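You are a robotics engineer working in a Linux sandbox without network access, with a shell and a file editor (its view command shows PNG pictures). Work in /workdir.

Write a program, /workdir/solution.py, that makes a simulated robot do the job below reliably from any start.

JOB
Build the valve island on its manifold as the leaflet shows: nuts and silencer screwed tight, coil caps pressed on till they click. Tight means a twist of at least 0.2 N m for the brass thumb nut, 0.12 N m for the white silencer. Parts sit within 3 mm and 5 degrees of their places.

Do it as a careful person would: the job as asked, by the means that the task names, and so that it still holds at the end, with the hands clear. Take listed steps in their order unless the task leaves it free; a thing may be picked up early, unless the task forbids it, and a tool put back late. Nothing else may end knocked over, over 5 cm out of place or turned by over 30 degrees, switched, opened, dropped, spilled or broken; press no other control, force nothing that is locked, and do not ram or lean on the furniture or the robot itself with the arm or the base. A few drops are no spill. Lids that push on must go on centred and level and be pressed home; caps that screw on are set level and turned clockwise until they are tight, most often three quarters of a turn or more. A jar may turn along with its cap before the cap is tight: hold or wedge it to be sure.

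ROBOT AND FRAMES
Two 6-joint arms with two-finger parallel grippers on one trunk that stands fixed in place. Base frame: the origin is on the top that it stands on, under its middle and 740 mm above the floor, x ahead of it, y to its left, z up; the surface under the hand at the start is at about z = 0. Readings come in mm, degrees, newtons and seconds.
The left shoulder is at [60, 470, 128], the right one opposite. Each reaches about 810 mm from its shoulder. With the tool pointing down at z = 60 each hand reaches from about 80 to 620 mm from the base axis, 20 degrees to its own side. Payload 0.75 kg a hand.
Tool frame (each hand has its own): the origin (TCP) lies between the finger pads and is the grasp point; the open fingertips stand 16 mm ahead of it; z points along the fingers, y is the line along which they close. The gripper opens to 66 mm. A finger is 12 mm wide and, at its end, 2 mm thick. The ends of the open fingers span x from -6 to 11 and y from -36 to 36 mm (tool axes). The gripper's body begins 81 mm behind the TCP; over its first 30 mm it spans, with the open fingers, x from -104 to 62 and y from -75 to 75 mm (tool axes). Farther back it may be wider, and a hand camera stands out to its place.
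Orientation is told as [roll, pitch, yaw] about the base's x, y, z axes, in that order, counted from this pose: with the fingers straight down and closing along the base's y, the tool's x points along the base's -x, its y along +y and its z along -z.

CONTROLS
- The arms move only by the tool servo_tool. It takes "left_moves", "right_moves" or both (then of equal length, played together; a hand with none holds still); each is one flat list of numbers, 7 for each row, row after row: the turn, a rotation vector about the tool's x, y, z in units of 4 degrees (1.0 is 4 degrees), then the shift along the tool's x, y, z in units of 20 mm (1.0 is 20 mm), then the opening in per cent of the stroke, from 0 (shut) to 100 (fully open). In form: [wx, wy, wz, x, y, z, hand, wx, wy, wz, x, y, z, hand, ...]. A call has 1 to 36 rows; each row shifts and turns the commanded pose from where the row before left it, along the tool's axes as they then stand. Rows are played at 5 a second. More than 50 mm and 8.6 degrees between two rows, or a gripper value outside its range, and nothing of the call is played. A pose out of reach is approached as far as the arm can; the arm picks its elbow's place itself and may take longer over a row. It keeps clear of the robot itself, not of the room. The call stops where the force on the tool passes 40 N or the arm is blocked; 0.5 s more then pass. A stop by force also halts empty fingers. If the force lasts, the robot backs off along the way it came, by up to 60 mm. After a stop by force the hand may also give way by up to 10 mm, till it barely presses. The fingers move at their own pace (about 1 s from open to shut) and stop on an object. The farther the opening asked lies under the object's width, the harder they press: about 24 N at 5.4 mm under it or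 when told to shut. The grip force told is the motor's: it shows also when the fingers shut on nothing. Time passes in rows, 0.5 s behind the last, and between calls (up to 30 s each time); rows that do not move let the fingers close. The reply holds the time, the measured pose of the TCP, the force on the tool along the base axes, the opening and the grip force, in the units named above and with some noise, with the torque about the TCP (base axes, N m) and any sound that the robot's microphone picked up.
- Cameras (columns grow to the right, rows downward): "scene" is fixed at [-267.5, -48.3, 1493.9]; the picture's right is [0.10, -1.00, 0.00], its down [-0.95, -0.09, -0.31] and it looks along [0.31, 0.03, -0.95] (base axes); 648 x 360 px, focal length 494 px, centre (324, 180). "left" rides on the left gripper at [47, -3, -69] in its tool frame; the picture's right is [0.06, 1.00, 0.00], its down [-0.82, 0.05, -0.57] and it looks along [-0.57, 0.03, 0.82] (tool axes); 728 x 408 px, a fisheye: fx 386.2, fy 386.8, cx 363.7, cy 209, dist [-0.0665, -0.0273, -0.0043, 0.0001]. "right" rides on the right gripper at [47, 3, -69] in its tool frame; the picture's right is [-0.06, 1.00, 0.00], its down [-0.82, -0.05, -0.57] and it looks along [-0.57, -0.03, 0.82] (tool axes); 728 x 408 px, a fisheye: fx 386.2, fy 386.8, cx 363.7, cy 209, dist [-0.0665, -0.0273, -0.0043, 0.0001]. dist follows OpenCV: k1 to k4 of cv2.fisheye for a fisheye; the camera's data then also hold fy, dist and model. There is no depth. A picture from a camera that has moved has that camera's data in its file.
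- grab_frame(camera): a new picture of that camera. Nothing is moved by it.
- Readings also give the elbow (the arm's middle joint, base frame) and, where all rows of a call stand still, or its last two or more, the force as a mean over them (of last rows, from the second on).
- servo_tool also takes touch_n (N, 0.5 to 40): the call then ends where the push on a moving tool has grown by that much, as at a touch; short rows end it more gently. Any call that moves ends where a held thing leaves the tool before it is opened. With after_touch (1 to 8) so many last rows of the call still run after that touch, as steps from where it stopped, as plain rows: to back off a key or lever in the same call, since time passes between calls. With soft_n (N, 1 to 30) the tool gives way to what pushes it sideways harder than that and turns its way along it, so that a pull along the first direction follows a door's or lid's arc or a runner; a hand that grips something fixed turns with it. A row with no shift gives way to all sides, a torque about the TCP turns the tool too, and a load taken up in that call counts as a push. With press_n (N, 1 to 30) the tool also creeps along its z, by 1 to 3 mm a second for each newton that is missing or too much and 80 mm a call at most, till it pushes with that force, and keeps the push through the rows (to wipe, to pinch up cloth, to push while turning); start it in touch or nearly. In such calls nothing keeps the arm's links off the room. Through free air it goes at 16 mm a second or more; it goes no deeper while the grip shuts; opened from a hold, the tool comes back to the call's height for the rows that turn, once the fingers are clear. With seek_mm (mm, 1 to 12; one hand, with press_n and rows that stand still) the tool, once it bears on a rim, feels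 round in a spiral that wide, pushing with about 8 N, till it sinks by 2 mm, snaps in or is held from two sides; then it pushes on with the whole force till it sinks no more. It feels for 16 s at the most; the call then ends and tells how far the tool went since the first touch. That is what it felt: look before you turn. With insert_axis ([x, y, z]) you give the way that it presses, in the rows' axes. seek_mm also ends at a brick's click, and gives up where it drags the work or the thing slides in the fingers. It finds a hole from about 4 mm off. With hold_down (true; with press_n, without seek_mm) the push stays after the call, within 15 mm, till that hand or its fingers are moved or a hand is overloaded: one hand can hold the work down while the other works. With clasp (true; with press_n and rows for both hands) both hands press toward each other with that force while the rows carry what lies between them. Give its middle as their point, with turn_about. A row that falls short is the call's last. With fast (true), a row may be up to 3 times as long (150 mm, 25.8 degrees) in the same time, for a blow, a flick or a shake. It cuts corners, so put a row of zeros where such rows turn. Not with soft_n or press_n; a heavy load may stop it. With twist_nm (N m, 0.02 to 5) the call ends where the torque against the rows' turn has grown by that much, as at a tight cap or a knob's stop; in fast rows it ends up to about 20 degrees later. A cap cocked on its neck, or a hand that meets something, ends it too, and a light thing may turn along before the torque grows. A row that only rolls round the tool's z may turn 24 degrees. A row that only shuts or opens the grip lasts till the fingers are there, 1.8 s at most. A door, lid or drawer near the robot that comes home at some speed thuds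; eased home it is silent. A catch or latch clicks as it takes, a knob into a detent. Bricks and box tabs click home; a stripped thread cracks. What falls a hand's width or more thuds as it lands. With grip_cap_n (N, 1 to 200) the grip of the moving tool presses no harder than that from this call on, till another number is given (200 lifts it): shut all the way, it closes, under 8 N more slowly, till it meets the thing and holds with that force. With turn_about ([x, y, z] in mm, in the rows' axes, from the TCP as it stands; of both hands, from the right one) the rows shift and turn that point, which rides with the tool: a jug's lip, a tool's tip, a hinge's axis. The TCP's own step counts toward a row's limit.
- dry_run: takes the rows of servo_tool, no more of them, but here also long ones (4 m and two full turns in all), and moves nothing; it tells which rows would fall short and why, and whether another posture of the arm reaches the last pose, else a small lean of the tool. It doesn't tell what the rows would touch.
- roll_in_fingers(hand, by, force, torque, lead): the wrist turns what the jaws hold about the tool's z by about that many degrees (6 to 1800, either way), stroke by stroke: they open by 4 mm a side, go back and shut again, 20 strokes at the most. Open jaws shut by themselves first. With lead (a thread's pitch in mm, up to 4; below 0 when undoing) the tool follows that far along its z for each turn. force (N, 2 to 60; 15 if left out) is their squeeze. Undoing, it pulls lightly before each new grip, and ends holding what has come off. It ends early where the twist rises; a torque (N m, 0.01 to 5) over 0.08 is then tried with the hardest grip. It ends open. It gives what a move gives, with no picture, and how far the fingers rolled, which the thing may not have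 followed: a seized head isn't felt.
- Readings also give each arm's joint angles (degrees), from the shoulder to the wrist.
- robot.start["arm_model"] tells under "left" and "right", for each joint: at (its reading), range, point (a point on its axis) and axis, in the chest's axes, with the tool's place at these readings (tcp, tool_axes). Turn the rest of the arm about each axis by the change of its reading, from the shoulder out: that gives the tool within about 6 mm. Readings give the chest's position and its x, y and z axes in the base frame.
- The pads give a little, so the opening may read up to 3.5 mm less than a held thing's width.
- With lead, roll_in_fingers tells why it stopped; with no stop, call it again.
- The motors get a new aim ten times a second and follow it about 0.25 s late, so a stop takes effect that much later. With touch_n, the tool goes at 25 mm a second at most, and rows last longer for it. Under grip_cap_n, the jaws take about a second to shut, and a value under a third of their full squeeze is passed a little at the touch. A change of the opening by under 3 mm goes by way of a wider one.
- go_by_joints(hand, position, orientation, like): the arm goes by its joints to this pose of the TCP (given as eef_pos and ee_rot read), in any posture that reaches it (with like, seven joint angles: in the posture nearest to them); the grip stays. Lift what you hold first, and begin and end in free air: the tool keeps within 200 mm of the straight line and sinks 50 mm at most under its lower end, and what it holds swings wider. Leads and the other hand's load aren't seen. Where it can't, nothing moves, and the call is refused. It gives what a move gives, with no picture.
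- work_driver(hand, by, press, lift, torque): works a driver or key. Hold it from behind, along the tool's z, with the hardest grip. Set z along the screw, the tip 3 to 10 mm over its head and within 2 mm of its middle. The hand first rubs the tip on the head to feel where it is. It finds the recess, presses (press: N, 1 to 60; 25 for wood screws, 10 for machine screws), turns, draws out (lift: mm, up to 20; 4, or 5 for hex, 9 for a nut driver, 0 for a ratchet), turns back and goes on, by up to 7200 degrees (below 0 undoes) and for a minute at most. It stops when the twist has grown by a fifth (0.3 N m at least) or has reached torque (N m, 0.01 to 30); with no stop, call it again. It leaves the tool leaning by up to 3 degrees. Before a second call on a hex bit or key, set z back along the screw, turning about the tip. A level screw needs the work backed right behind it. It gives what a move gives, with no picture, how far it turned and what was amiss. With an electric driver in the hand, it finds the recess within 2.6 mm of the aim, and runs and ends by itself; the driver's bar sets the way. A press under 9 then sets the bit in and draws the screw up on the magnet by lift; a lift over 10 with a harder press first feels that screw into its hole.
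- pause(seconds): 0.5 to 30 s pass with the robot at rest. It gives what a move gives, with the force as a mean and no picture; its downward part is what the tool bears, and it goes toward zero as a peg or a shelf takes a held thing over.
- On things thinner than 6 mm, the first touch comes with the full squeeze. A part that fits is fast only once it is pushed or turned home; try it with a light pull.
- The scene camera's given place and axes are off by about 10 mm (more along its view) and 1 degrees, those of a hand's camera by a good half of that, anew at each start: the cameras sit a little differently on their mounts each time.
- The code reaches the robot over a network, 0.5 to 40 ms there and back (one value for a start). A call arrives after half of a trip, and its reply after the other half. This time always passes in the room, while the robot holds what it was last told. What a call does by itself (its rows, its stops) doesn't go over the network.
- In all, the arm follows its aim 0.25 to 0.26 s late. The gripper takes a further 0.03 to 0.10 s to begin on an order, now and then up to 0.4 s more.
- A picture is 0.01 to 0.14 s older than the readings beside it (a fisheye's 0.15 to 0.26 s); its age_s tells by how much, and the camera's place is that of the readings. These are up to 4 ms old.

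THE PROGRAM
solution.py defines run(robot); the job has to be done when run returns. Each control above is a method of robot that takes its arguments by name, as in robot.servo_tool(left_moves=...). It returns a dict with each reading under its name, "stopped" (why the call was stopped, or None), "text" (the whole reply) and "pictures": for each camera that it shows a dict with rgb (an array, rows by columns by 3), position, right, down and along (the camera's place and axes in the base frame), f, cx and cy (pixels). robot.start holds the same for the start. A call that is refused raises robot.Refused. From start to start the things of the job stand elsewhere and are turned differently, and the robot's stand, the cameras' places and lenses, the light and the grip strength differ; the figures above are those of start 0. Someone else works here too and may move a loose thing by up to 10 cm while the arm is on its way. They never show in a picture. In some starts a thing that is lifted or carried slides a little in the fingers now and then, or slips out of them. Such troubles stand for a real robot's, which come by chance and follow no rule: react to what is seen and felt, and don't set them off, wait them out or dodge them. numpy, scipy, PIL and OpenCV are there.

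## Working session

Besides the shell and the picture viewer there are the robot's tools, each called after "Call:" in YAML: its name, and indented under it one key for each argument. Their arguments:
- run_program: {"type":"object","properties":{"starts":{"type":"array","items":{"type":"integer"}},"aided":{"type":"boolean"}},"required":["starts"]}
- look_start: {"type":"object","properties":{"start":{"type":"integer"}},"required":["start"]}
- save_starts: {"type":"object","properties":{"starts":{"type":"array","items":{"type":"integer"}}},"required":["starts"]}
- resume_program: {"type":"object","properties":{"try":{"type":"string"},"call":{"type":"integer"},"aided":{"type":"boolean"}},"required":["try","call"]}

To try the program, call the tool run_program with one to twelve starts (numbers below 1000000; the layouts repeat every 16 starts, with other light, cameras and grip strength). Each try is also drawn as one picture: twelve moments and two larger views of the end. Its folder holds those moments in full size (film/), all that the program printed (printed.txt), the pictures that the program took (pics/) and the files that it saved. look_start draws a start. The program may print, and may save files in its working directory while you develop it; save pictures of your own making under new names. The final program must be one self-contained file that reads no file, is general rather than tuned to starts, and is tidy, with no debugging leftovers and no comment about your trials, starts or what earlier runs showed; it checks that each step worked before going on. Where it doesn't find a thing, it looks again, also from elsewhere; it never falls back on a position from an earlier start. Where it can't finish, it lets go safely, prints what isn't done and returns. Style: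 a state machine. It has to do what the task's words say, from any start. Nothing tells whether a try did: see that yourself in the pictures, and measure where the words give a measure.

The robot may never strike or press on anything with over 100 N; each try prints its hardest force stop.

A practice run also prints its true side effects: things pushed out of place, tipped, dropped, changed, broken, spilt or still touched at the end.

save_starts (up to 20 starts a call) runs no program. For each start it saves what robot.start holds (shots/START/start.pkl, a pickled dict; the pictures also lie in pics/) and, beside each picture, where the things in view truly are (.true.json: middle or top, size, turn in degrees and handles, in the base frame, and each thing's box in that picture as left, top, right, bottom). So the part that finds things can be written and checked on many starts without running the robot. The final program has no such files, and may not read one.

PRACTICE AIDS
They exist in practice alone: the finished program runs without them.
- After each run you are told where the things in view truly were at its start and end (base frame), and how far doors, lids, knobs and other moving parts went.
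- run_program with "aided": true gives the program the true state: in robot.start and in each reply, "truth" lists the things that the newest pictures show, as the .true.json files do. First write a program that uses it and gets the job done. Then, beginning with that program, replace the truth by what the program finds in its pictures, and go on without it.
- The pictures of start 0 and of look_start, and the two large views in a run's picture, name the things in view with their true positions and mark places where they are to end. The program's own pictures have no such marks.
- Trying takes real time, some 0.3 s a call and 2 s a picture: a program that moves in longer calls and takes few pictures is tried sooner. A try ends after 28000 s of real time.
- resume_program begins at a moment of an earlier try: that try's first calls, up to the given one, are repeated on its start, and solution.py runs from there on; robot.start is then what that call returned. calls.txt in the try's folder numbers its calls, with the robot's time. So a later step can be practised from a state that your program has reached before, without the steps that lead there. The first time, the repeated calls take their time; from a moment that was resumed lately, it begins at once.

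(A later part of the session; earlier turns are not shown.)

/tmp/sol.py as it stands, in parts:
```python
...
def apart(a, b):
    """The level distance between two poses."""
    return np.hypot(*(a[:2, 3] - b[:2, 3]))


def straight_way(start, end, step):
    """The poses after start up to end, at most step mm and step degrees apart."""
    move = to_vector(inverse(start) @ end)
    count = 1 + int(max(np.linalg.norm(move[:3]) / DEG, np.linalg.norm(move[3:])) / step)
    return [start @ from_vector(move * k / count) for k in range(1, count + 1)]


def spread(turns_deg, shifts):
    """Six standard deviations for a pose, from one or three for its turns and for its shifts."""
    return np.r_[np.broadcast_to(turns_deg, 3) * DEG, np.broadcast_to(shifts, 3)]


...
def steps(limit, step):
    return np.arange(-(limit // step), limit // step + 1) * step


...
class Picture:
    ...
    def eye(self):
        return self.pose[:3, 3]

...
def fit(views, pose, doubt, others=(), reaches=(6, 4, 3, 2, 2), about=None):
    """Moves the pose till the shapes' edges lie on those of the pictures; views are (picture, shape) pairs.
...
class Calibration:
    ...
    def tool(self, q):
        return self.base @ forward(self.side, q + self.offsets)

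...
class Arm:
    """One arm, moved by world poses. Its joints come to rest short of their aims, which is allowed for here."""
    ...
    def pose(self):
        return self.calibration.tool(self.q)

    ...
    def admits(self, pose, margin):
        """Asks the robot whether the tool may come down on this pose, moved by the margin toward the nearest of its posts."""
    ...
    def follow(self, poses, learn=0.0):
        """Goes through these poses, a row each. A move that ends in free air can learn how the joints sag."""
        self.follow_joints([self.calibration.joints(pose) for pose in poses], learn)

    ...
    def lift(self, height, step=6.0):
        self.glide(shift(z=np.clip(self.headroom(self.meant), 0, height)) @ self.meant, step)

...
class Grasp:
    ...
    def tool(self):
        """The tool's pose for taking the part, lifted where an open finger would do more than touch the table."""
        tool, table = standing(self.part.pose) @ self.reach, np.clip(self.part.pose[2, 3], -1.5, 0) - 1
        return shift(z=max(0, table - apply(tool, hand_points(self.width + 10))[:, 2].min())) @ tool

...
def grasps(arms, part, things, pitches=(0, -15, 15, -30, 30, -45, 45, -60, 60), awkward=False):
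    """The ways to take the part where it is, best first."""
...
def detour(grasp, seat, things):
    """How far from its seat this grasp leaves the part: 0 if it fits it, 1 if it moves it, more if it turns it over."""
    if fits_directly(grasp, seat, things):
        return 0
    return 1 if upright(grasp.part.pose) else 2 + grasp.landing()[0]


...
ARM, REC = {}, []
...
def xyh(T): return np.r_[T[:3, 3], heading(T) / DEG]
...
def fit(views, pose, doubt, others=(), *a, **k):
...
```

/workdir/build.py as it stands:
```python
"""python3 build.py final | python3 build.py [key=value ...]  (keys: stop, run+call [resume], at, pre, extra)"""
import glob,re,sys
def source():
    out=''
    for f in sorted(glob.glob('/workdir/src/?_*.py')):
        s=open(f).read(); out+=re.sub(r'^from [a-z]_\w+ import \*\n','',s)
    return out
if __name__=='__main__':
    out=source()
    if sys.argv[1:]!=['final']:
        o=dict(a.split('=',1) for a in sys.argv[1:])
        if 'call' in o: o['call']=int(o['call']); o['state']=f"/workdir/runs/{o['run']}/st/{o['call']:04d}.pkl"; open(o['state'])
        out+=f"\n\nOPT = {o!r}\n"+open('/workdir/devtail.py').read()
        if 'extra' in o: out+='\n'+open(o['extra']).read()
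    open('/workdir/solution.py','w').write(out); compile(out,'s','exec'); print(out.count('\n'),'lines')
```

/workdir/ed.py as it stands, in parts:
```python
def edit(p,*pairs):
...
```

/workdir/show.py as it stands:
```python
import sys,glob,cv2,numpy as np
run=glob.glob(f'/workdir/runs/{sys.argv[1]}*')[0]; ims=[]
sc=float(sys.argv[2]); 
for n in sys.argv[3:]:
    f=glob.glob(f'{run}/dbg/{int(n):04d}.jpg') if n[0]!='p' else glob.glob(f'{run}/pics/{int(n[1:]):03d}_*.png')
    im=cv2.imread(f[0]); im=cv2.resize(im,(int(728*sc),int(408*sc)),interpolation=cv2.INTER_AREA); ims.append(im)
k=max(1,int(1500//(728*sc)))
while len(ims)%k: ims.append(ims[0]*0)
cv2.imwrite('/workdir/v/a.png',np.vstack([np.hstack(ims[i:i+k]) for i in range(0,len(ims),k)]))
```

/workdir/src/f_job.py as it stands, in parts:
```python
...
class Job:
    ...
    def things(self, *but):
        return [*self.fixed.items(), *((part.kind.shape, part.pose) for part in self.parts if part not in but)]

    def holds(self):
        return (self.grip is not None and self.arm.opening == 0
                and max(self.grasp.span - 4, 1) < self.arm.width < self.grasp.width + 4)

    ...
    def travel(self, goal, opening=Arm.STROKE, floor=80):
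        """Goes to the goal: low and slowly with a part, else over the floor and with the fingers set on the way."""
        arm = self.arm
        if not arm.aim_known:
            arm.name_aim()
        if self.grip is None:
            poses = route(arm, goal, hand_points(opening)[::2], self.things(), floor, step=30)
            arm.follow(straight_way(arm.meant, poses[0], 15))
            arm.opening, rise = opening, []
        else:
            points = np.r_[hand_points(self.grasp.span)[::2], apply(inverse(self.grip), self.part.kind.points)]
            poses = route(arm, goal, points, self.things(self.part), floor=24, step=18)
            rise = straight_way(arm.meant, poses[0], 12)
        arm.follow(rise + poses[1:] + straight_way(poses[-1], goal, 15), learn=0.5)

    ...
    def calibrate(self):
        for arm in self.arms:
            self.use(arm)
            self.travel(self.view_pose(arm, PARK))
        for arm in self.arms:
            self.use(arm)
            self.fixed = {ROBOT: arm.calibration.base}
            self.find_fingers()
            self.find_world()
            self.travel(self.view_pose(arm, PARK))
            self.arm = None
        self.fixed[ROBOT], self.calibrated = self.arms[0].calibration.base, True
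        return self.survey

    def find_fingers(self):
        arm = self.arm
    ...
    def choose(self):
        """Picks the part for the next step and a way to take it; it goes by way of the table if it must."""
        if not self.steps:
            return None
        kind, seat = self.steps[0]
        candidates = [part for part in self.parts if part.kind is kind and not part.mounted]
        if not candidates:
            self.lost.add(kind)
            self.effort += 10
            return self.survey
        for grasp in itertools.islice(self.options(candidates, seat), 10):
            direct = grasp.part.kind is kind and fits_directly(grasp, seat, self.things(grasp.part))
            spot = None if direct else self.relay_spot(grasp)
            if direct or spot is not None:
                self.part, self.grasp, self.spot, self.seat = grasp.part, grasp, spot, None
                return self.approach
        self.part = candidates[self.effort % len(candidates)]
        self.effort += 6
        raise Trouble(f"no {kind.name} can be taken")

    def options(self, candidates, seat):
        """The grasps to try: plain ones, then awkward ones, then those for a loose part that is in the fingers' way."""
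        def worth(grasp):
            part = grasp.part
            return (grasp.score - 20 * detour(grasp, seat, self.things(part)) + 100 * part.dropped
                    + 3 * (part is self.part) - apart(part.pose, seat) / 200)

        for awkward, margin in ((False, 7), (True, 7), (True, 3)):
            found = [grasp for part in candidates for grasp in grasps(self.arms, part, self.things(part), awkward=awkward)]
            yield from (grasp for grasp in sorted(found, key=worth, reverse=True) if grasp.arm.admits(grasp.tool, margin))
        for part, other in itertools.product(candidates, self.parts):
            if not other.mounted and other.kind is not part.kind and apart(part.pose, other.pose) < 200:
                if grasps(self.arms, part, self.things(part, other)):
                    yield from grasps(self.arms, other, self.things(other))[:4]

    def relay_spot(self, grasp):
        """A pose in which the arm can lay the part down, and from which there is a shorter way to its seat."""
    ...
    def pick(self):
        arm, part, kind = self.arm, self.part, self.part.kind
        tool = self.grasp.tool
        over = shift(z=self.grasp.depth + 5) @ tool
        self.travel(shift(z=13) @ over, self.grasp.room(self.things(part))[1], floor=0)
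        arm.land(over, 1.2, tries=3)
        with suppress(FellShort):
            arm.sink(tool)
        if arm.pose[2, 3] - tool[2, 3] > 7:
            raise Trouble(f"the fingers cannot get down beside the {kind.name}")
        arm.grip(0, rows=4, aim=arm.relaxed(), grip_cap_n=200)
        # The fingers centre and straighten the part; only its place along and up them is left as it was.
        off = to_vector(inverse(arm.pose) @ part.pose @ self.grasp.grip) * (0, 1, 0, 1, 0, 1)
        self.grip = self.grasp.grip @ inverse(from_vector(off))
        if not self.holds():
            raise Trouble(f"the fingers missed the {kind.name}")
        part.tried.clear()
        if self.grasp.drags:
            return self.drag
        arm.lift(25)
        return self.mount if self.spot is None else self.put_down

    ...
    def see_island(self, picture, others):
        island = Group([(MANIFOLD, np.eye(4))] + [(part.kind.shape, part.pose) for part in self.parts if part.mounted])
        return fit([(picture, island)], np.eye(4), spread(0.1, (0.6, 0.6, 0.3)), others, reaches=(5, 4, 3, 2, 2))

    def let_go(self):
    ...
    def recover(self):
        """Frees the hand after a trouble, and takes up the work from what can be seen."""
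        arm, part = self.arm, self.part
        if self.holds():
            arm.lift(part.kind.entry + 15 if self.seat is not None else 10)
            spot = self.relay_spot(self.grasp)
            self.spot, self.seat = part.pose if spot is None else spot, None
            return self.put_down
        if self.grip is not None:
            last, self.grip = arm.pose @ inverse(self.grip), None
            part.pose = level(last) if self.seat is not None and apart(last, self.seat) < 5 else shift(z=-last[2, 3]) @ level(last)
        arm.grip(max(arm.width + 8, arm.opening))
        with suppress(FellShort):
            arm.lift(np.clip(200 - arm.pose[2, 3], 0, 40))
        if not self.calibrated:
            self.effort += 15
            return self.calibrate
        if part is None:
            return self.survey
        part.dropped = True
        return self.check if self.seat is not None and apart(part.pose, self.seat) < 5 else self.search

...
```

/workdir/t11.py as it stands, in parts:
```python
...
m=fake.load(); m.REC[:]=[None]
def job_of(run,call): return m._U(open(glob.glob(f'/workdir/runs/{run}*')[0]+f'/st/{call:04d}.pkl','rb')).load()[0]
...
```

```bash
cd /workdir && python3 - <<'E'
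from ed import edit
edit('f_job.py',
('''            arm.follow(straight_way(arm.meant, poses[0], 15))
            arm.opening, rise = opening, []
''','''            arm.opening = min(arm.opening, opening)
            arm.follow(straight_way(arm.meant, poses[0], 15))
            arm.opening, rise = opening, []
'''),
('''        return fit([(picture, island)], np.eye(4), spread(0.1, (0.6, 0.6, 0.3)), others, reaches=(5, 4, 3, 2, 2))
''','''        near = fit([(picture, island)], np.eye(4), spread(0.1, (0.6, 0.6, 0.3)), others, reaches=(5, 4, 3, 2, 2))
        far = fit([(picture, island)], np.eye(4), spread(0.3, 3), others, reaches=(14, 12, 10, 8, 6, 4, 3, 2, 2))
        return far if far.support > near.support + 0.06 else near
'''),
('''        for grasp in itertools.islice(self.options(candidates, seat), 10):''','''        for grasp in self.options(candidates, seat):'''),
(('''    def options(self''','''        for part, other in itertools.product(candidates, self.parts):'''),
'''    def options(self, candidates, seat):
        """The grasps to try: for a dropped part first, plain ones before awkward ones, last for a part that is in the way."""
        def worth(grasp):
            part = grasp.part
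            return grasp.score - 20 * detour(grasp, seat, self.things(part)) + 3 * (part is self.part) - apart(part.pose, seat) / 200

        for dropped, (awkward, margin) in itertools.product((True, False), ((False, 7), (True, 7), (True, 3))):
            found = [grasp for part in candidates if part.dropped == dropped
                     for grasp in grasps(self.arms, part, self.things(part), awkward=awkward)]
            found.sort(key=worth, reverse=True)
            yield from itertools.islice((grasp for grasp in found if grasp.arm.admits(grasp.tool, margin)), 6)
'''),
('''        arm, part = self.arm, self.part
        if self.holds():
            arm.lift(''','''        arm, part = self.arm, self.part
        if self.grip is not None or self.seat is not None:
            part.dropped = True
        if self.holds():
            arm.lift('''),
('''            return self.survey
        part.dropped = True
        return self.check''','''            return self.survey
        return self.check'''))
E
cat ed.py; grep -n "def options" -A22 src/f_job.py; grep -n "def recover" -A26 src/f_job.py
```

```text
def edit(p,*pairs):
    p='/workdir/src/'+p if not p.startswith('/') else p
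    s=open(p).read()
    for a,b in pairs:
        if isinstance(a,tuple):
            assert s.count(a[0])==1,(a,s.count(a[0])); i=s.index(a[0]); j=s.index(a[1],i); s=s[:i]+b+s[j:]
        else:
            assert s.count(a)==1,(a,s.count(a)); s=s.replace(a,b)
    open(p,'w').write(s)
219:    def options(self, candidates, seat):
220-        """The grasps to try: for a dropped part first, plain ones before awkward ones, last for a part that is in the way."""
221-        def worth(grasp):
222-            part = grasp.part
223-            return grasp.score - 20 * detour(grasp, seat, self.things(part)) + 3 * (part is self.part) - apart(part.pose, seat) / 200
224-
225-        for dropped, (awkward, margin) in itertools.product((True, False), ((False, 7), (True, 7), (True, 3))):
226-            found = [grasp for part in candidates if part.dropped == dropped
227-                     for grasp in grasps(self.arms, part, self.things(part), awkward=awkward)]
228-            found.sort(key=worth, reverse=True)
229-            yield from itertools.islice((grasp for grasp in found if grasp.arm.admits(grasp.tool, margin)), 6)
230-        for part, other in itertools.product(candidates, self.parts):
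231-            if not other.mounted and other.kind is not part.kind and apart(part.pose, other.pose) < 200:
232-                if grasps(self.arms, part, self.things(part, other)):
233-                    yield from grasps(self.arms, other, self.things(other))[:4]
234-
235-    def relay_spot(self, grasp):
236-        """A pose in which the arm can lay the part down, and from which there is a shorter way to its seat."""
237-        kind, things = grasp.part.kind, self.things(grasp.part)
238-        seat = next(seat for each, seat in self.steps if each is kind)
239-        now = max(1, detour(grasp, seat, things))
240-        taker = min(self.arms, key=lambda arm: arm.radius(seat[:3, 3])) if now == 1 else grasp.arm
241-        spots = drag_spots(grasp, things) if grasp.drags else table_spots(grasp, taker, seat, things, self.bare)
526:    def recover(self):
527-        """Frees the hand after a trouble, and takes up the work from what can be seen."""
528-        arm, part = self.arm, self.part
529-        if self.grip is not None or self.seat is not None:
530-            part.dropped = True
531-        if self.holds():
532-            arm.lift(part.kind.entry + 15 if self.seat is not None else 10)
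533-            spot = self.relay_spot(self.grasp)
534-            self.spot, self.seat = part.pose if spot is None else spot, None
535-            return self.put_down
536-        if self.grip is not None:
537-            last, self.grip = arm.pose @ inverse(self.grip), None
538-            part.pose = level(last) if self.seat is not None and apart(last, self.seat) < 5 else shift(z=-last[2, 3]) @ level(last)
539-        arm.grip(max(arm.width + 8, arm.opening))
540-        with suppress(FellShort):
541-            arm.lift(np.clip(200 - arm.pose[2, 3], 0, 40))
542-        if not self.calibrated:
543-            self.effort += 15
544-            return self.calibrate
545-        if part is None:
546-            return self.survey
547-        return self.check if self.seat is not None and apart(part.pose, self.seat) < 5 else self.search
548-
549-    def finish(self):
550-        """Lets go of what is still held, parks the arms and tells what is left."""
551-        try:
552-            if self.holds():
```

```bash
cd /workdir && python3 - <<'E'
from ed import edit
edit('f_job.py',
('''                if grasps(self.arms, part, self.things(part, other)):
''','''                if len(grasps(self.arms, part, self.things(part, other))) > len(grasps(self.arms, part, self.things(part))):
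'''),
('''        if arm.pose[2, 3] - tool[2, 3] > 7:
''','''        if arm.pose[2, 3] - tool[2, 3] > 7:
            part.dropped = True
'''))
E
python3 build.py; cat > t48.py <<'E'
from t11 import *
import time
m.QUIET[0]=1; m.REC[:]=[]
job=job_of.__call__('025_start27',149) if False else None
m.REC[:]=[None]; job=job_of('025_start27',149); m.REC[:]=[]
m.Arm.admits=lambda *a:True
t=time.time(); kind,seat=job.steps[0]
for g in job.options([p for p in job.parts if p.kind is kind],seat):
    s=job.relay_spot(g); print(m.xyh(g.part.pose),g.score,s is not None,time.time()-t)
    if s is not None: break
E
python3 t48.py; grep -n "fit group" runs/025_start102/trace.txt | wc -l; python3 st.py 025 150 2>&1 | tail -20
```

```text
2128 lines
[ 12.42 103.78  31.29  59.95] 0.8383118040391819 True 2.8286077976226807
41
 @335 bar: A 0.81 P M 0.87 C 0.94
 @367 nut: A 0.88 0.94 P M 0.62(t4.9) seek 0.62 SCREW TIGHTEN C 0.82
 @444 nut: A 0.91 P M 0.81 SCREW TIGHTEN C 0.82
 @523 silencer: A 0.76 P M 0.73 SCREW TIGHTEN C 0.83
 @571 coil: A 0.81 P M 0.69 C 0.77
 @597 coil: A 0.88 0.85 P !!the right arm fell short')
 RECOVER SEARCH
 @618 coil: A 0.85 P M 0.71 C 0.78
 @653 coil: A 0.92 0.86 P !!the right arm fell short')
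 RECOVER SEARCH
 @674 coil: A 0.87 0.92 P M 0.68 C 0.80
 @708 coil: A 0.88 0.85 P !!the right arm fell short')
 RECOVER SEARCH
 @730 coil: A 0.94 0.93 P D 0.90 SEARCH
 @768 coil: A 0.82 P M 0.72 C 0.78
 @791 cap: A 0.92 P M 0.91 C 0.91
 @813 cap: A 0.91 P M 0.93 C 0.92
 @832 cap: A 0.87 P M 0.91 C 0.89
 @853 cap: A 0.86 P M 0.93 C 0.92
 @876 part: FINISH
```

```bash
cd /workdir && python3 build.py extra=x_drop.py drops="{48:{6:[5],17:[3]},17:{14:[3],18:[5]},34:{5:[3],13:[5]},35:{2:[4],15:[4]},55:{9:[5],12:[6]},40:{8:[3],19:[4]}}"; rm -rf src_026; cp -r src src_026
```

```text
2178 lines
```

Call:
run_program:
  starts: [48,17,34,35,55,40]
  aided: true

```text
start 48: the program ran to its end; ended at 2684 s after 1260 calls; force stops 0; side effects: none; picture: runs/026_start48/film.png
truly, at the start (base frame, mm): green seal plate middle [330.0, 339.0, 16.0], turned -90.0 degrees; blue valve middle [70.0, 313.0, 32.0], turned 109.0 degrees; black coil middle [291.0, -343.0, 15.0], turned 10.0 degrees; green seal plate middle [330.0, 283.0, 16.0], turned -90.0 degrees; silver valve middle [227.0, 413.0, 32.0], turned 80.0 degrees; black coil middle [493.0, -496.0, 15.0], turned -58.0 degrees; green seal plate middle [330.0, 227.0, 16.0], turned -90.0 degrees; silver valve middle [441.0, 239.0, 32.0], turned -48.0 degrees; black coil middle [389.0, -185.0, 15.0], turned -174.0 degrees; green seal plate middle [330.0, 171.0, 16.0], turned -90.0 degrees; blue valve middle [174.0, 288.0, 32.0], turned -130.0 degrees; black coil middle [339.0, -256.0, 15.0], turned 134.0 degrees; clamp bar middle [140.0, -10.0, 10.0], turned -112.0 degrees; yellow coil cap middle [44.0, -281.0, 7.0], turned -60.0 degrees; yellow coil cap middle [479.0, -297.0, 7.0],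 turned -78.0 degrees; yellow coil cap middle [204.0, -302.0, 7.0], turned 70.0 degrees
truly, at the end (base frame, mm): green seal plate middle [270.0, -126.0, 34.0], turned -90.0 degrees; blue valve middle [270.0, -127.0, 67.0], turned -90.0 degrees; black coil middle [298.0, -9.0, 49.0], turned -90.0 degrees; green seal plate middle [271.0, -79.0, 34.0], turned -90.0 degrees; silver valve middle [240.0, 150.0, 32.0], turned -5.0 degrees; black coil middle [362.0, -227.0, 15.0], turned -30.0 degrees; green seal plate middle [271.0, -30.0, 34.0], turned -90.0 degrees; silver valve middle [270.0, -79.0, 67.0], turned -90.0 degrees; black coil middle [282.0, 18.0, 74.0], turned -90.0 degrees; green seal plate middle [270.0, 18.0, 34.0], turned -90.0 degrees; blue valve middle [270.0, 17.0, 67.0], turned -90.0 degrees; black coil middle [270.0, -51.0, 49.0], turned -90.0 degrees; clamp bar middle [249.0, -56.0, 63.0], turned -90.0 degrees; yellow coil cap middle [44.0, -281.0, 7.0], turned -60.0 degrees; yellow coil cap middle [479.0, -297.0, 7.0], turned -78.0 degrees; yellow coil cap middle [204.0, -302.0, 7.0], turned 70.0 degrees
Trouble: injected: the held thing left the tool
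The coil does not sit on its seat.
Trouble: the coil does not go on
Trouble: the coil does not go on
The coil does not sit on its seat.
Trouble: the coil does not go on
Trouble: the coil does not go on
Trouble: the coil does not go on
Trouble: the coil does not go on
Not done: coil, coil, coil, coil cap, coil cap, coil cap, coil cap
real 2969 cpu 956 calls 1260

start 17: the program ran to its end; ended at 2635 s after 1264 calls; force stops 0; side effects: none; picture: runs/026_start17/film.png
truly, at the start (base frame, mm): green seal plate middle [430.0, 339.0, 16.0], turned -90.0 degrees; blue valve middle [264.0, 356.0, 32.0], turned 154.0 degrees; black coil middle [277.0, -204.0, 15.0], turned 93.0 degrees; green seal plate middle [430.0, 283.0, 16.0], turned -90.0 degrees; silver valve middle [266.0, 248.0, 32.0], turned -13.0 degrees; black coil middle [302.0, -155.0, 15.0], turned 81.0 degrees; green seal plate middle [430.0, 227.0, 16.0], turned -90.0 degrees; silver valve middle [451.0, -25.0, 32.0], turned -92.0 degrees; black coil middle [204.0, -296.0, 15.0], turned 175.0 degrees; green seal plate middle [429.0, 169.0, 16.0], turned -96.0 degrees; blue valve middle [551.0, 291.0, 32.0], turned 122.0 degrees; black coil middle [260.0, -390.0, 15.0], turned -68.0 degrees; clamp bar middle [213.0, -17.0, 4.0], turned -91.0 degrees; yellow coil cap middle [121.0, 7.0, 7.0], turned 137.0 degrees; yellow coil cap middle [164.0, -101.0, 7.0], turned -174.0 degrees; yellow coil cap middle [387.0, -354.0, 7.0], turned 4.0 degrees
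truly, at the end (base frame, mm): green seal plate middle [370.0, -127.0, 34.0], turned -90.0 degrees; blue valve middle [370.0, -127.0, 67.0], turned -90.0 degrees; black coil middle [382.0, 17.0, 74.0], turned -89.0 degrees; green seal plate middle [370.0, -79.0, 34.0], turned -90.0 degrees; silver valve middle [370.0, -79.0, 67.0], turned -90.0 degrees; black coil middle [382.0, -126.0, 74.0], turned -90.0 degrees; silver valve middle [370.0, -31.0, 67.0], turned -90.0 degrees; black coil middle [382.0, -30.0, 74.0], turned -90.0 degrees; green seal plate middle [371.0, 17.0, 34.0], turned -91.0 degrees; blue valve middle [370.0, 17.0, 67.0], turned -89.0 degrees; black coil middle [381.0, -79.0, 74.0], turned -91.0 degrees; clamp bar middle [348.0, -54.0, 63.0], turned 90.0 degrees; yellow coil cap middle [387.0, -79.0, 97.0], turned 137.0 degrees; yellow coil cap middle [387.0, 17.0, 97.0], turned -174.0 degrees; yellow coil cap middle [397.0, -103.0, 41.0], turned 26.0 degrees; yellow coil cap middle [387.0, -31.0, 97.0], turned 132.0 degrees
Trouble: injected: the held thing left the tool
Trouble: stopped in row 10 (right hand): the held thing left the tool; the commanded pose is now the measured one
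Trouble: injected: the held thing left the tool
The coil cap does not sit on its seat.
Trouble: no coil cap can be taken
Trouble: no coil cap can be taken
Trouble: no coil cap can be taken
Trouble: no coil cap can be taken
Trouble: no coil cap can be taken
Trouble: no coil cap can be taken
Trouble: no coil cap can be taken
Not done: coil cap
real 2579 cpu 769 calls 1264

start 34: the program ran to its end; ended at 1787 s after 929 calls; force stops 0; side effects: none; picture: runs/026_start34/film.png
truly, at the start (base frame, mm): green seal plate middle [428.0, 386.0, 16.0], turned -89.0 degrees; blue valve middle [453.0, 495.0, 32.0], turned -131.0 degrees; black coil middle [303.0, -382.0, 15.0], turned -57.0 degrees; green seal plate middle [431.0, 329.0, 16.0], turned -90.0 degrees; silver valve middle [191.0, 391.0, 32.0], turned -59.0 degrees; black coil middle [413.0, -287.0, 15.0], turned 29.0 degrees; green seal plate middle [430.0, 272.0, 16.0], turned -86.0 degrees; silver valve middle [163.0, 182.0, 32.0], turned 83.0 degrees; black coil middle [110.0, -77.0, 15.0], turned -3.0 degrees; green seal plate middle [430.0, 221.0, 16.0], turned -90.0 degrees; blue valve middle [244.0, 291.0, 32.0], turned -47.0 degrees; black coil middle [557.0, -397.0, 15.0], turned 2.0 degrees; clamp bar middle [232.0, 14.0, 12.0], turned -88.0 degrees; yellow coil cap middle [231.0, -301.0, 7.0], turned -57.0 degrees; yellow coil cap middle [283.0, -141.0, 7.0], turned -69.0 degrees; yellow coil cap middle [388.0, -346.0, 7.0], turned 55.0 degrees
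truly, at the end (base frame, mm): green seal plate middle [370.0, -77.0, 34.0], turned -90.0 degrees; blue valve middle [370.0, -77.0, 67.0], turned -90.0 degrees; black coil middle [381.0, -29.0, 74.0], turned -91.0 degrees; green seal plate middle [370.0, -30.0, 34.0], turned -90.0 degrees; silver valve middle [370.0, -29.0, 67.0], turned -90.0 degrees; black coil middle [382.0, 19.0, 74.0], turned -90.0 degrees; green seal plate middle [371.0, 19.0, 34.0], turned -90.0 degrees; silver valve middle [370.0, 19.0, 67.0], turned -90.0 degrees; black coil middle [382.0, 66.0, 74.0], turned -90.0 degrees; blue valve middle [370.0, 67.0, 67.0], turned -91.0 degrees; black coil middle [382.0, -77.0, 74.0], turned -90.0 degrees; clamp bar middle [348.0, -5.0, 63.0], turned -90.0 degrees; yellow coil cap middle [387.0, -29.0, 97.0], turned -57.0 degrees; yellow coil cap middle [387.0, 19.0, 97.0], turned -38.0 degrees; yellow coil cap middle [387.0, -77.0, 97.0], turned 55.0 degrees; yellow coil cap middle [387.0, 67.0, 97.0], turned 178.0 degrees
Trouble: injected: the held thing left the tool
Trouble: injected: the held thing left the tool
The valve island is built.
real 1513 cpu 235 calls 929

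start 35: the program ran to its end; ended at 584 s after 293 calls; force stops 0; side effects: none; picture: runs/026_start35/film.png
truly, at the start (base frame, mm): green seal plate middle [430.0, 439.0, 16.0], turned -90.0 degrees; blue valve middle [320.0, 363.0, 32.0], turned 84.0 degrees; black coil middle [338.0, -123.0, 15.0], turned 175.0 degrees; green seal plate middle [429.0, 387.0, 16.0], turned -90.0 degrees; silver valve middle [188.0, 358.0, 32.0], turned -47.0 degrees; black coil middle [103.0, -271.0, 15.0], turned 96.0 degrees; green seal plate middle [430.0, 327.0, 16.0], turned -90.0 degrees; silver valve middle [166.0, 124.0, 32.0], turned 139.0 degrees; black coil middle [436.0, -125.0, 15.0], turned 144.0 degrees; green seal plate middle [429.0, 271.0, 16.0], turned -96.0 degrees; blue valve middle [551.0, 464.0, 32.0], turned 49.0 degrees; black coil middle [244.0, -373.0, 15.0], turned 31.0 degrees; clamp bar middle [267.0, 25.0, 10.0], turned -102.0 degrees; yellow coil cap middle [316.0, -267.0, 7.0], turned 121.0 degrees; yellow coil cap middle [166.0, -31.0, 7.0], turned -147.0 degrees; yellow coil cap middle [414.0, -472.0, 7.0], turned -104.0 degrees
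truly, at the end (base frame, mm): green seal plate middle [371.0, 20.0, 34.0], turned -90.0 degrees; blue valve middle [320.0, 363.0, 32.0], turned 84.0 degrees; black coil middle [338.0, -123.0, 15.0], turned 175.0 degrees; green seal plate middle [403.0, 215.0, 4.0], turned -110.0 degrees; silver valve middle [188.0, 358.0, 32.0], turned -47.0 degrees; black coil middle [103.0, -271.0, 15.0], turned 96.0 degrees; green seal plate middle [371.0, 68.0, 34.0], turned -90.0 degrees; silver valve middle [166.0, 124.0, 32.0], turned 139.0 degrees; black coil middle [436.0, -125.0, 15.0], turned 144.0 degrees; green seal plate middle [370.0, 117.0, 34.0], turned -90.0 degrees; blue valve middle [551.0, 464.0, 32.0], turned 49.0 degrees; black coil middle [244.0, -373.0, 15.0], turned 31.0 degrees; clamp bar middle [267.0, 25.0, 10.0], turned -102.0 degrees; yellow coil cap middle [316.0, -267.0, 7.0], turned 121.0 degrees; yellow coil cap middle [166.0, -31.0, 7.0], turned -147.0 degrees; yellow coil cap middle [414.0, -472.0, 7.0], turned -104.0 degrees
Trouble: injected: the held thing left the tool
Trouble: no seal plate can be taken
Trouble: no seal plate can be taken
Trouble: no seal plate can be taken
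Trouble: no seal plate can be taken
Trouble: no seal plate can be taken
Trouble: no seal plate can be taken
Trouble: no seal plate can be taken
Not done: seal plate, blue valve, silver valve, silver valve, blue valve, clamp bar, brass nut, brass nut, silencer, coil, coil, coil, coil, coil cap, coil cap, coil cap, coil cap
real 612 cpu 163 calls 293

start 55: the program ran to its end; ended at 2009 s after 986 calls; force stops 0; side effects: none; picture: runs/026_start55/film.png
truly, at the start (base frame, mm): green seal plate middle [380.0, 389.0, 16.0], turned -90.0 degrees; blue valve middle [100.0, 56.0, 32.0], turned -140.0 degrees; black coil middle [206.0, -499.0, 15.0], turned 46.0 degrees; green seal plate middle [380.0, 341.0, 16.0], turned -89.0 degrees; silver valve middle [259.0, 227.0, 32.0], turned -144.0 degrees; black coil middle [518.0, -186.0, 15.0], turned -123.0 degrees; green seal plate middle [377.0, 275.0, 16.0], turned -89.0 degrees; silver valve middle [75.0, 170.0, 32.0], turned -117.0 degrees; black coil middle [243.0, -252.0, 15.0], turned -12.0 degrees; green seal plate middle [380.0, 221.0, 16.0], turned -90.0 degrees; blue valve middle [282.0, 442.0, 32.0], turned 31.0 degrees; black coil middle [266.0, -373.0, 15.0], turned -64.0 degrees; clamp bar middle [197.0, -6.0, 12.0], turned -88.0 degrees; yellow coil cap middle [388.0, -273.0, 7.0], turned 82.0 degrees; yellow coil cap middle [108.0, -210.0, 7.0], turned 53.0 degrees; yellow coil cap middle [236.0, -314.0, 7.0], turned -124.0 degrees
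truly, at the end (base frame, mm): blue valve middle [320.0, -77.0, 67.0], turned -90.0 degrees; black coil middle [332.0, -30.0, 74.0], turned -90.0 degrees; silver valve middle [320.0, 19.0, 67.0], turned -90.0 degrees; black coil middle [331.0, -78.0, 74.0], turned -90.0 degrees; silver valve middle [320.0, -29.0, 67.0], turned -90.0 degrees; black coil middle [331.0, 66.0, 74.0], turned -91.0 degrees; blue valve middle [320.0, 67.0, 67.0], turned -91.0 degrees; black coil middle [332.0, 19.0, 74.0], turned -90.0 degrees; clamp bar middle [298.0, -4.0, 63.0], turned 90.0 degrees; yellow coil cap middle [337.0, 67.0, 97.0], turned 142.0 degrees; yellow coil cap middle [337.0, 19.0, 97.0], turned 55.0 degrees; yellow coil cap middle [337.0, -29.0, 97.0], turned -124.0 degrees; yellow coil cap middle [337.0, -77.0, 97.0], turned 99.0 degrees; brass thumb nut middle [298.0, 115.0, 74.0], turned 82.0 degrees; brass thumb nut middle [298.0, -125.0, 74.0], turned -132.0 degrees; white silencer middle [347.0, -125.0, 50.0], turned 136.0 degrees
Trouble: injected: the held thing left the tool
The brass nut does not sit on its seat.
Trouble: injected: the held thing left the tool
The valve island is built.
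real 1911 cpu 526 calls 986

start 40: the program ran to its end; ended at 1706 s after 898 calls; force stops 0; side effects: none; picture: runs/026_start40/film.png
truly, at the start (base frame, mm): green seal plate middle [430.0, 339.0, 16.0], turned -90.0 degrees; blue valve middle [174.0, 102.0, 32.0], turned -72.0 degrees; black coil middle [536.0, -526.0, 15.0], turned -20.0 degrees; green seal plate middle [430.0, 283.0, 16.0], turned -90.0 degrees; silver valve middle [340.0, 240.0, 32.0], turned 146.0 degrees; black coil middle [500.0, -390.0, 15.0], turned 58.0 degrees; green seal plate middle [429.0, 216.0, 16.0], turned -89.0 degrees; silver valve middle [342.0, 328.0, 32.0], turned -167.0 degrees; black coil middle [308.0, -199.0, 15.0], turned -151.0 degrees; green seal plate middle [430.0, 171.0, 16.0], turned -90.0 degrees; blue valve middle [242.0, 413.0, 32.0], turned -91.0 degrees; black coil middle [179.0, -123.0, 15.0], turned -74.0 degrees; clamp bar middle [257.0, -38.0, 12.0], turned -89.0 degrees; yellow coil cap middle [436.0, -88.0, 7.0], turned -48.0 degrees; yellow coil cap middle [466.0, -199.0, 7.0], turned 177.0 degrees; yellow coil cap middle [452.0, -250.0, 7.0], turned 117.0 degrees
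truly, at the end (base frame, mm): green seal plate middle [371.0, -126.0, 34.0], turned -90.0 degrees; blue valve middle [370.0, 17.0, 67.0], turned -90.0 degrees; black coil middle [382.0, -79.0, 74.0], turned -90.0 degrees; green seal plate middle [369.0, -80.0, 34.0], turned -90.0 degrees; silver valve middle [370.0, -31.0, 67.0], turned -90.0 degrees; black coil middle [382.0, -31.0, 74.0], turned -90.0 degrees; green seal plate middle [370.0, -32.0, 34.0], turned -90.0 degrees; silver valve middle [370.0, -79.0, 67.0], turned -90.0 degrees; black coil middle [382.0, -126.0, 74.0], turned -90.0 degrees; blue valve middle [370.0, -127.0, 67.0], turned -90.0 degrees; black coil middle [382.0, 17.0, 74.0], turned -90.0 degrees; clamp bar middle [289.0, -52.0, 4.0], turned -90.0 degrees; yellow coil cap middle [387.0, -79.0, 97.0], turned 132.0 degrees; yellow coil cap middle [387.0, 17.0, 97.0], turned 147.0 degrees; yellow coil cap middle [387.0, -31.0, 97.0], turned 117.0 degrees; yellow coil cap middle [387.0, -127.0, 97.0], turned 145.0 degrees
Trouble: injected: the held thing left the tool
Trouble: injected: the held thing left the tool
The valve island is built.
real 1343 cpu 208 calls 898
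```

```bash
cd /workdir; n=$(grep -n "DROP" runs/026_start40/trace.txt | head -1 | cut -d: -f1); sed -n "$((n-4)),$((n+32))p" runs/026_start40/trace.txt | cut -c1-170; echo; n=$(grep -n "DROP" runs/026_start48/trace.txt | head -1 | cut -d: -f1); sed -n "$((n-4)),$((n+400))p" runs/026_start48/trace.txt | grep -E "^==|^!!|DROP|group|valve s0.[4-9]" | head -50 | cut -c1-170
```

```text
  #374 servo r t_moves=4 p_cap_n=200 [-114.1   18.3   24.4] e[-0.5 -0.2 -0.5] w15.3 g24.8 F[0.1, 1.1, -0.6] T-0.01 t657.1  [0.8]
  #375 servo r t_moves=6 [-114.8   17.5   46.6] e[-1.2 -1.  -3.3] w15.3 g24.9 F[0.6, 1.3, -6.8] T-0.03 t658.8  [1.1]
== mount @375 real 584 cpu 103 clamp bar[-22.   0.] part [-112.93   17.52    7.78   91.37]
  #376 servo r t_moves=11 [-21.4  -0.6 110.8] e[ 0.5 -1.3 -2.8] w0.0 g19.7 F[-2.7, -2.5, 0.7] T0.02 t662.6  [2.2]
DROP 660.1 clamp bar [-21.42  -1.44  94.19  89.91]
  #377 go_by r  [-21.8  -1.1 110.7] e[-0.4 -0.5 -0.1] w0.0 g19.8 F[-1.7, -1.9, -0.4] T0.02 t663.4  [0.4]
!!  mount Trouble('injected: the held thing left the tool')
== recover @377 real 587 cpu 104 clamp bar[-22.   0.] part [-112.93   17.52    7.78   91.37]
  #378 servo r t_moves=3 [-21.8  -0.2 111. ] e[-0.4  0.4  0.2] w8.1 g0.1 F[-1.0, -1.0, -1.4] T0.03 t664.7  [0.6]
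  #379 servo r t_moves=8 [-22.6  -0.3 150.1] e[-1.1  0.3 -0.7] w8.1 g0.1 F[1.1, 0.4, -3.5] T-0.03 t666.9  [0.9]
== check @379 real 589 cpu 104 clamp bar[-22.   0.] part [-21.89  -1.98  94.07  89.95]
  #380 grab_ r    [1.3]
    fit group s0.83 n944 at [ 0.45 -0.62 -0.07 -0.02] tilt 0.0 d [-0.02  0.03 -0.02  0.45 -0.62 -0.07]
    fit group s0.84 n944 at [ 0.38 -0.69 -0.01 -0.02] tilt 0.1 d [-0.08  0.09 -0.02  0.38 -0.69 -0.01]
    fit clamp bar s0.26 n56 at [-21.65  -0.52  59.02  90.16] tilt 0.1 d [-0.01 -0.16  0.18  0.07  0.12  0.08]
    fit clamp bar s0.27 n33 at [-24.45   0.17  51.47  89.94] tilt 0.0 d [ 0.01 -0.05 -0.04  0.02 -0.07  0.03]
  #381 servo r t_moves=2 [-22.4  -0.6 152.1] e[-1.  -0.   1.3] w8.1 g0.1 F[-1.2, -0.2, -3.1] T0.01 t668.4  [0.6]
  #382 servo r t_moves=5 [-20.6 -79.5 135.5] e[2.9 1.6 4.2] w65.7 g0.0 F[5.4, 6.1, 0.1] T-0.01 t669.9  [0.7]
  #383 grab_ r    [1.3]
    fit group s0.84 n1786 at [ 0.16 -1.   -0.04 -0.09] tilt 0.0 d [-0.02  0.02 -0.09  0.16 -1.   -0.04]
    fit group s0.84 n1785 at [ 0.14 -1.11  0.03 -0.13] tilt 0.1 d [-0.08  0.05 -0.13  0.14 -1.11  0.03]
    fit clamp bar s0.23 n115 at [-21.8   -0.87  59.07  89.43] tilt 0.3 d [ 0.   -0.36 -0.48  0.08 -0.01  0.11]
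    fit clamp bar s0.19 n113 at [-25.09  -0.95  66.56  90.25] tilt 0.2 d [-0.04  0.14  0.34 -0.01  0.28  0.09]
  #384 servo r t_moves=2 [-20.8 -79.7 135.6] e[2.7 1.3 4.3] w65.7 g0.1 F[4.8, 5.4, -0.4] T-0.02 t671.6  [0.6]
  #385 servo r t_moves=13 [ 52.9 -29.6 128.2] e[-0.7 -0.5 -3.2] w65.7 g0.0 F[-2.8, -2.7, -0.5] T0.02 t674.8  [1.2]
  #386 grab_ r    [1.4]
    fit group s0.72 n2292 at [ 1.25 -0.2  -0.06 -0.01] tilt 0.0 d [-0.04 -0.01 -0.01  1.25 -0.2  -0.06]
    fit group s0.72 n2286 at [ 1.47 -0.21 -0.1  -0.05] tilt 0.2 d [-0.06 -0.18 -0.05  1.47 -0.21 -0.1 ]
    fit clamp bar s0.60 n96 at [-20.66  -0.14  58.68  89.99] tilt 0.4 d [-0.34 -0.11  0.    0.01 -0.1  -0.26]
    fit clamp bar s0.51 n98 at [-23.93   2.06  55.44  89.99] tilt 0.1 d [-0.01 -0.13  0.   -0.04  0.17  0.25]
== choose @386 real 598 cpu 106 brass nut[-22. 120.] part 
  #387 dry_r l t_moves=12  ['every row is in reach'] [0.8]
== approach @387 real 601 cpu 107 brass nut[-22. 120.] part [ 84.68 136.38  -1.49  -0.  ]
  #388 servo r t_moves=2 [ 53.4 -29.4 128. ] e[-0.2 -0.3 -3.3] w65.7 g0.0 F[-1.9, -2.0, 0.6] T-0.03 t678.3  [0.6]
  #389 servo r t_moves=25 [-108.  -358.7  273.7] e[-3.8  0.4  3.3] w65.7 g0.0 F[-0.4, -0.5, -3.3] T0.04 t683.9  [2.1]
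  #390 servo l t_moves=2 [-94.  472.  276.7] e[-1.7  0.8  5.6] w66.0 g0.0 F[-0.2, 0.6, -0.1] T0.01 t685.0  [0.5]
  #391 servo l t_moves=17 [ 62.8 135.2  62.5] e[-1.9 -1.2 -2. ] w66.0 g0.1 F[0.4, -0.4, 3.2] T0.02 t689.0  [1.6]

== mount @258 real 458 cpu 94 silver valve[  0. -24.] part [-43.27 468.38   2.31 170.52]
DROP 447.6 silver valve [-15.85 155.69  93.75  60.42]
!!  mount Trouble('injected: the held thing left the tool')
== recover @260 real 464 cpu 96 silver valve[  0. -24.] part [-43.27 468.38   2.31 170.52]
== search @262 real 466 cpu 96 silver valve[  0. -24.] part [-15.85 155.6    0.    60.62]
    fit silver valve s0.41 n706 at [-11.92 155.3   23.89 175.83] tilt 176.6 d [-0.48 -1.3   0.08  0.13  0.22 -0.54]
    fit silver valve s0.43 n683 at [-12.03 155.25  23.64  -4.09] tilt 176.9 d [ 0.21  1.14 -0.   -0.24 -0.15 -0.29]
    fit silver valve s0.43 n792 at [-10.24 168.24  11.59 175.98] tilt 90.6 d [ 0.27 -0.06  1.4  -0.24  0.46 -1.56]
    fit silver valve s0.43 n692 at [-10.4  168.14  11.15  -4.1 ] tilt 90.7 d [-0.19 -0.02  0.97  0.08 -0.9  -1.44]
    fit silver valve s0.47 n721 at [-4.52 35.62 58.34  3.78] tilt 0.1 d [-0.04  0.11 -0.81  0.02 -0.78 -0.66]
    fit silver valve s0.47 n671 at [ 0.44 39.11 57.73  0.13] tilt 0.1 d [-0.1  -0.1   0.13  1.44 -0.89 -1.27]
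    fit silver valve s0.42 n899 at [ -1.91  38.31  60.35 179.86] tilt 0.3 d [ 0.27 -0.04 -0.14  0.91 -0.71  1.35]
    fit silver valve s0.43 n897 at [  -1.86   40.85   60.72 -179.41] tilt 0.1 d [ 0.08 -0.13  0.59  0.86 -0.85  1.72]
    fit silver valve s0.72 n151 at [  0.59  23.83  59.17 179.19] tilt 179.0 d [-1.69 -0.52  0.04 -0.71 -1.04  0.96]
    fit silver valve s0.96 n103 at [-0.1  24.4  59.96 -0.43] tilt 178.9 d [ 1.17  1.08 -0.33 -0.    0.51  0.17]
    fit silver valve s0.94 n194 at [ 0.37 23.38 35.44 -0.46] tilt 0.8 d [ 2.75 -0.74  0.31  1.05 -0.57 -1.69]
    fit silver valve s0.49 n362 at [  0.3   23.33  35.68 179.33] tilt 2.2 d [-0.43  2.64  0.02 -0.97  0.63 -1.46]
    fit silver valve s0.67 n367 at [ -0.73  11.45  47.48 179.62] tilt 92.4 d [ 0.18  0.42  0.4   0.17 -1.65 -1.47]
    fit silver valve s0.45 n485 at [  -0.19   35.75   47.57 -179.86] tilt 83.9 d [ 3.82 -0.78  1.97 -0.04  0.61  0.19]
    fit silver valve s0.56 n332 at [-0.36 34.95 46.47 -0.79] tilt 84.5 d [-3.27 -0.05  0.58 -0.1  -1.75  0.94]
    fit silver valve s0.50 n265 at [-0.12 12.46 49.34  0.32] tilt 95.8 d [-3.52 -0.95 -2.2   0.39 -0.26 -0.53]
== search @274 real 489 cpu 105 silver valve[  0. -24.] part [ 0.37 23.38 35.44 -0.46]
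    fit silver valve s0.70 n937 at [ 0.23 24.55 36.12 -0.25] tilt 0.4 d [-0.18 -0.4   0.22 -0.14 -0.02  0.68]
    fit silver valve s0.63 n599 at [ 0.29 24.46 36.14 -0.08] tilt 0.5 d [-0.15 -0.25  0.39 -0.1   1.08  0.69]
    fit silver valve s0.48 n1436 at [  0.63  24.11  36.96 179.98] tilt 0.5 d [ 0.38  0.11  0.45 -0.25  0.46  1.53]
    fit silver valve s0.47 n1132 at [  0.62  24.2   36.9  179.96] tilt 0.6 d [ 0.26  0.08  0.43 -0.22 -0.84  1.45]
    fit silver valve s0.72 n288 at [-0.08 24.17 59.27 -0.53] tilt 177.8 d [0.87 2.17 0.5  0.12 0.65 1.3 ]
    fit silver valve s0.70 n222 at [ -0.08  24.16  59.27 179.46] tilt 177.8 d [-1.03 -2.16  0.5  -0.12 -0.66  1.3 ]
    fit silver valve s0.69 n320 at [ 0.55 24.2  36.13 -0.26] tilt 0.8 d [-0.18 -0.52 -0.23  0.75 -0.43 -1.44]
    fit silver valve s0.40 n652 at [ 0.31 37.3  47.14 -0.59] tilt 91.9 d [ 2.37 -0.54  1.4   0.5  -1.82 -1.08]
    fit silver valve s0.47 n579 at [ 0.38 13.88 47.33 -0.65] tilt 89.1 d [ 1.38  0.62 -1.53  0.59  1.82  0.66]
    fit silver valve s0.47 n752 at [  0.71  13.56  48.02 179.21] tilt 90.1 d [-0.4  -0.77 -2.22 -0.91 -1.14  0.34]
    fit silver valve s0.42 n828 at [  1.01  36.52  48.03 179.2 ] tilt 89.8 d [-0.25  0.78  1.97 -1.19  0.93 -0.3 ]
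    fit silver valve s0.40 n1511 at [ -6.9   24.6   59.2  179.55] tilt 0.4 d [-0.41 -0.07 -0.45 -0.1  -0.2   0.2 ]
    fit silver valve s0.85 n272 at [-0.55 24.71 57.45 -0.01] tilt 177.6 d [-0.23  2.39 -0.04 -0.23  0.06  3.13]
    fit silver valve s0.81 n237 at [ -0.54  24.7   57.5  179.99] tilt 177.7 d [ 0.18 -2.34 -0.04  0.22 -0.07  3.08]
    fit silver valve s0.41 n616 at [  0.06  24.88  35.94 179.89] tilt 1.0 d [-0.69  0.44 -0.05 -0.38 -0.03 -1.64]
    fit silver valve s0.73 n397 at [ 0.3  24.76 35.96 -0.03] tilt 0.2 d [-0.04 -0.08  0.02  0.62 -0.09 -1.62]
    fit silver valve s0.48 n1007 at [ 0.51 36.56 50.64 -0.18] tilt 96.0 d [ 5.79 -0.11  0.36  0.82  1.52 -0.27]
    fit silver valve s0.46 n793 at [-0.09 12.1  48.06 -0.46] tilt 91.1 d [-1.27  0.4   0.47  0.24  0.97 -1.21]
    fit silver valve s0.49 n867 at [   0.53   13.56   47.81 -179.88] tilt 84.0 d [-5.74  0.22 -0.96 -0.86 -1.23  0.26]
    fit silver valve s0.49 n986 at [  0.51  36.55  50.61 179.76] tilt 96.0 d [-5.8   0.18  0.18 -0.81 -1.48 -0.26]
== choose @288 real 517 cpu 115 silver valve[  0. -24.] part [ 0.23 24.55 36.12 -0.25]
== approach @289 real 521 cpu 116 silver valve[  0. -24.] part [ 0.23 24.55 36.12 -0.25]
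    fit silver valve s0.70 n148 at [ 5.67 24.95 35.78  0.03] tilt 0.2 d [-0.19 -0.04  0.28  0.64 -0.8  -0.33]
    fit silver valve s0.76 n106 at [ 0.04 24.93 36.26  0.04] tilt 0.3 d [-0.05 -0.05  0.28 -0.19  0.37  0.13]
== pick @292 real 526 cpu 116 silver valve[  0. -24.] part [ 0.04 24.93 36.26  0.04]
== mount @298 real 531 cpu 117 silver valve[  0. -24.] part [ 0.04 24.93 36.26  0.04]
    fit silver valve s0.81 n207 at [ -0.13 -25.04  60.39   0.35] tilt 0.1 d [-0.06 -0.09  0.21 -0.39 -0.17  0.03]
    fit silver valve s0.80 n207 at [ -0.14 -25.04  60.38   0.34] tilt 0.1 d [-0.06 -0.09  0.21  0.29 -0.17  0.72]
```

```bash
cd /workdir && for s in 17 35 55 34; do echo "-- $s"; grep -E "^==|^!!|DROP" runs/026_start$s/trace.txt | grep -E -B1 -A7 "^!!.*(held|missed|not go)" | grep -v "== approach\|== pick\|== recover\|^--" | cut -c1-135 | head -32; done; python3 show.py 026_start40 1 383 386
```

```text
-- 17
DROP 1646.7 coil [ -55.78 -204.17   46.65   12.87]
!!  mount Trouble('injected: the held thing left the tool')
== search @862 real 1448 cpu 230 coil[ 17. -24.] part [ -56.37 -204.54    0.     12.87]
== search @874 real 1481 cpu 243 coil[ 17. -24.] part [ -77.23 -257.31   -0.54   20.68]
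== choose @886 real 1510 cpu 254 coil[ 17. -24.] part [ -78.19 -256.91   -1.06   20.82]
== mount @896 real 1523 cpu 255 coil[ 17. -24.] part [ -78.02 -256.87   -1.71   21.22]
!!  mount Trouble('stopped in row 10 (right hand): the held thing left the tool; the commanded pose is now the measured one')
== search @900 real 1528 cpu 256 coil[ 17. -24.] part [ -30.25 -146.81    0.     10.23]
== search @912 real 1592 cpu 306 coil[ 17. -24.] part [ -52.63 -172.56   12.02   37.84]
== choose @924 real 1725 cpu 413 coil[ 17. -24.] part [ -52.99 -171.37   11.79   38.53]
== put_down @934 real 1745 cpu 415 coil[ 17. -24.] part [ -52.51 -171.5    10.85   38.3 ]
DROP 2232.2 coil cap [ 15.06 -22.56 112.46   0.1 ]
!!  mount Trouble('injected: the held thing left the tool')
== check @1127 real 2092 cpu 496 coil cap[ 17. -24.] part [ 15.16 -22.42 112.85  -0.  ]
== search @1134 real 2104 cpu 500 coil cap[ 17. -24.] part [ 15.16 -22.42 112.85  -0.  ]
== search @1146 real 2169 cpu 549 coil cap[ 17. -24.] part [  25.02  -42.43   40.7  -154.71]
== choose @1158 real 2199 cpu 556 coil cap[ 17. -24.] part [  24.52  -42.89   41.65 -156.08]
-- 35
DROP 273.3 seal plate [ 22.33 114.29  97.73   0.27]
!!  mount Trouble('injected: the held thing left the tool')
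== search @160 real 332 cpu 67 seal plate[  0. -24.] part [ 22.33 114.19   0.     0.27]
== search @172 real 354 cpu 72 seal plate[  0. -24.] part [ 33.29 169.53   1.41 159.79]
== choose @184 real 376 cpu 78 seal plate[  0. -24.] part [ 33.22 169.28   1.53 159.88]
== mount @196 real 391 cpu 81 seal plate[  0. -24.] part [ 60.12 393.99  14.21   0.12]
-- 55
DROP 702.0 brass nut [-21.43 122.7   98.88   0.  ]
!!  mount Trouble('injected: the held thing left the tool')
== check @383 real 680 cpu 147 brass nut[-22. 120.] part [-21.2  122.85  98.75  -0.09]
== search @390 real 689 cpu 149 brass nut[-22. 120.] part [-21.2  122.85  98.75  -0.09]
== search @402 real 765 cpu 206 brass nut[-22. 120.] part [-39.35 226.75   1.25 -58.37]
== choose @414 real 851 cpu 266 brass nut[-22. 120.] part [-45.48 223.44  16.41 -55.47]
DROP 1492.2 coil [-177.69    1.12   17.69   90.18]
!!  put_down Trouble('injected: the held thing left the tool')
== search @723 real 1335 cpu 309 coil[17. 72.] part [-177.77    0.12    0.     90.18]
== choose @735 real 1507 cpu 451 coil[17. 72.] part [-171.9    -0.78    0.79   91.1 ]
== mount @747 real 1530 cpu 453 coil[17. 72.] part [-172.94    1.24   -1.81   90.8 ]
== check @759 real 1547 cpu 455 coil[17. 72.] part [18.28 71.5  60.08  0.02]
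-- 34
DROP 474.8 silver valve [-213.68   65.88   24.54 -132.3 ]
!!  mount Trouble('injected: the held thing left the tool')
== search @277 real 492 cpu 100 silver valve[ 0. 24.] part [-213.47   65.08    0.   -132.09]
== choose @289 real 515 cpu 107 silver valve[ 0. 24.] part [-210.09   76.72    0.68 -112.03]
== mount @299 real 526 cpu 109 silver valve[ 0. 24.] part [-209.53   76.42    2.09 -111.96]
== check @308 real 538 cpu 109 silver valve[ 0. 24.] part [-0.16 24.08 35.81 -0.1 ]
DROP 1345.1 coil [-165.29  -34.51   22.87   12.03]
!!  put_down Trouble('injected: the held thing left the tool')
== search @702 real 1101 cpu 156 coil[17. 24.] part [-165.66  -33.98    0.     12.02]
== choose @714 real 1134 cpu 171 coil[17. 24.] part [-135.9   -43.19    2.44  -54.16]
== put_down @726 real 1152 cpu 173 coil[17. 24.] part [-135.42  -43.71    2.36  -53.79]
== search @732 real 1159 cpu 173 coil[17. 24.] part [-185.73   -9.11    0.      0.07]
```

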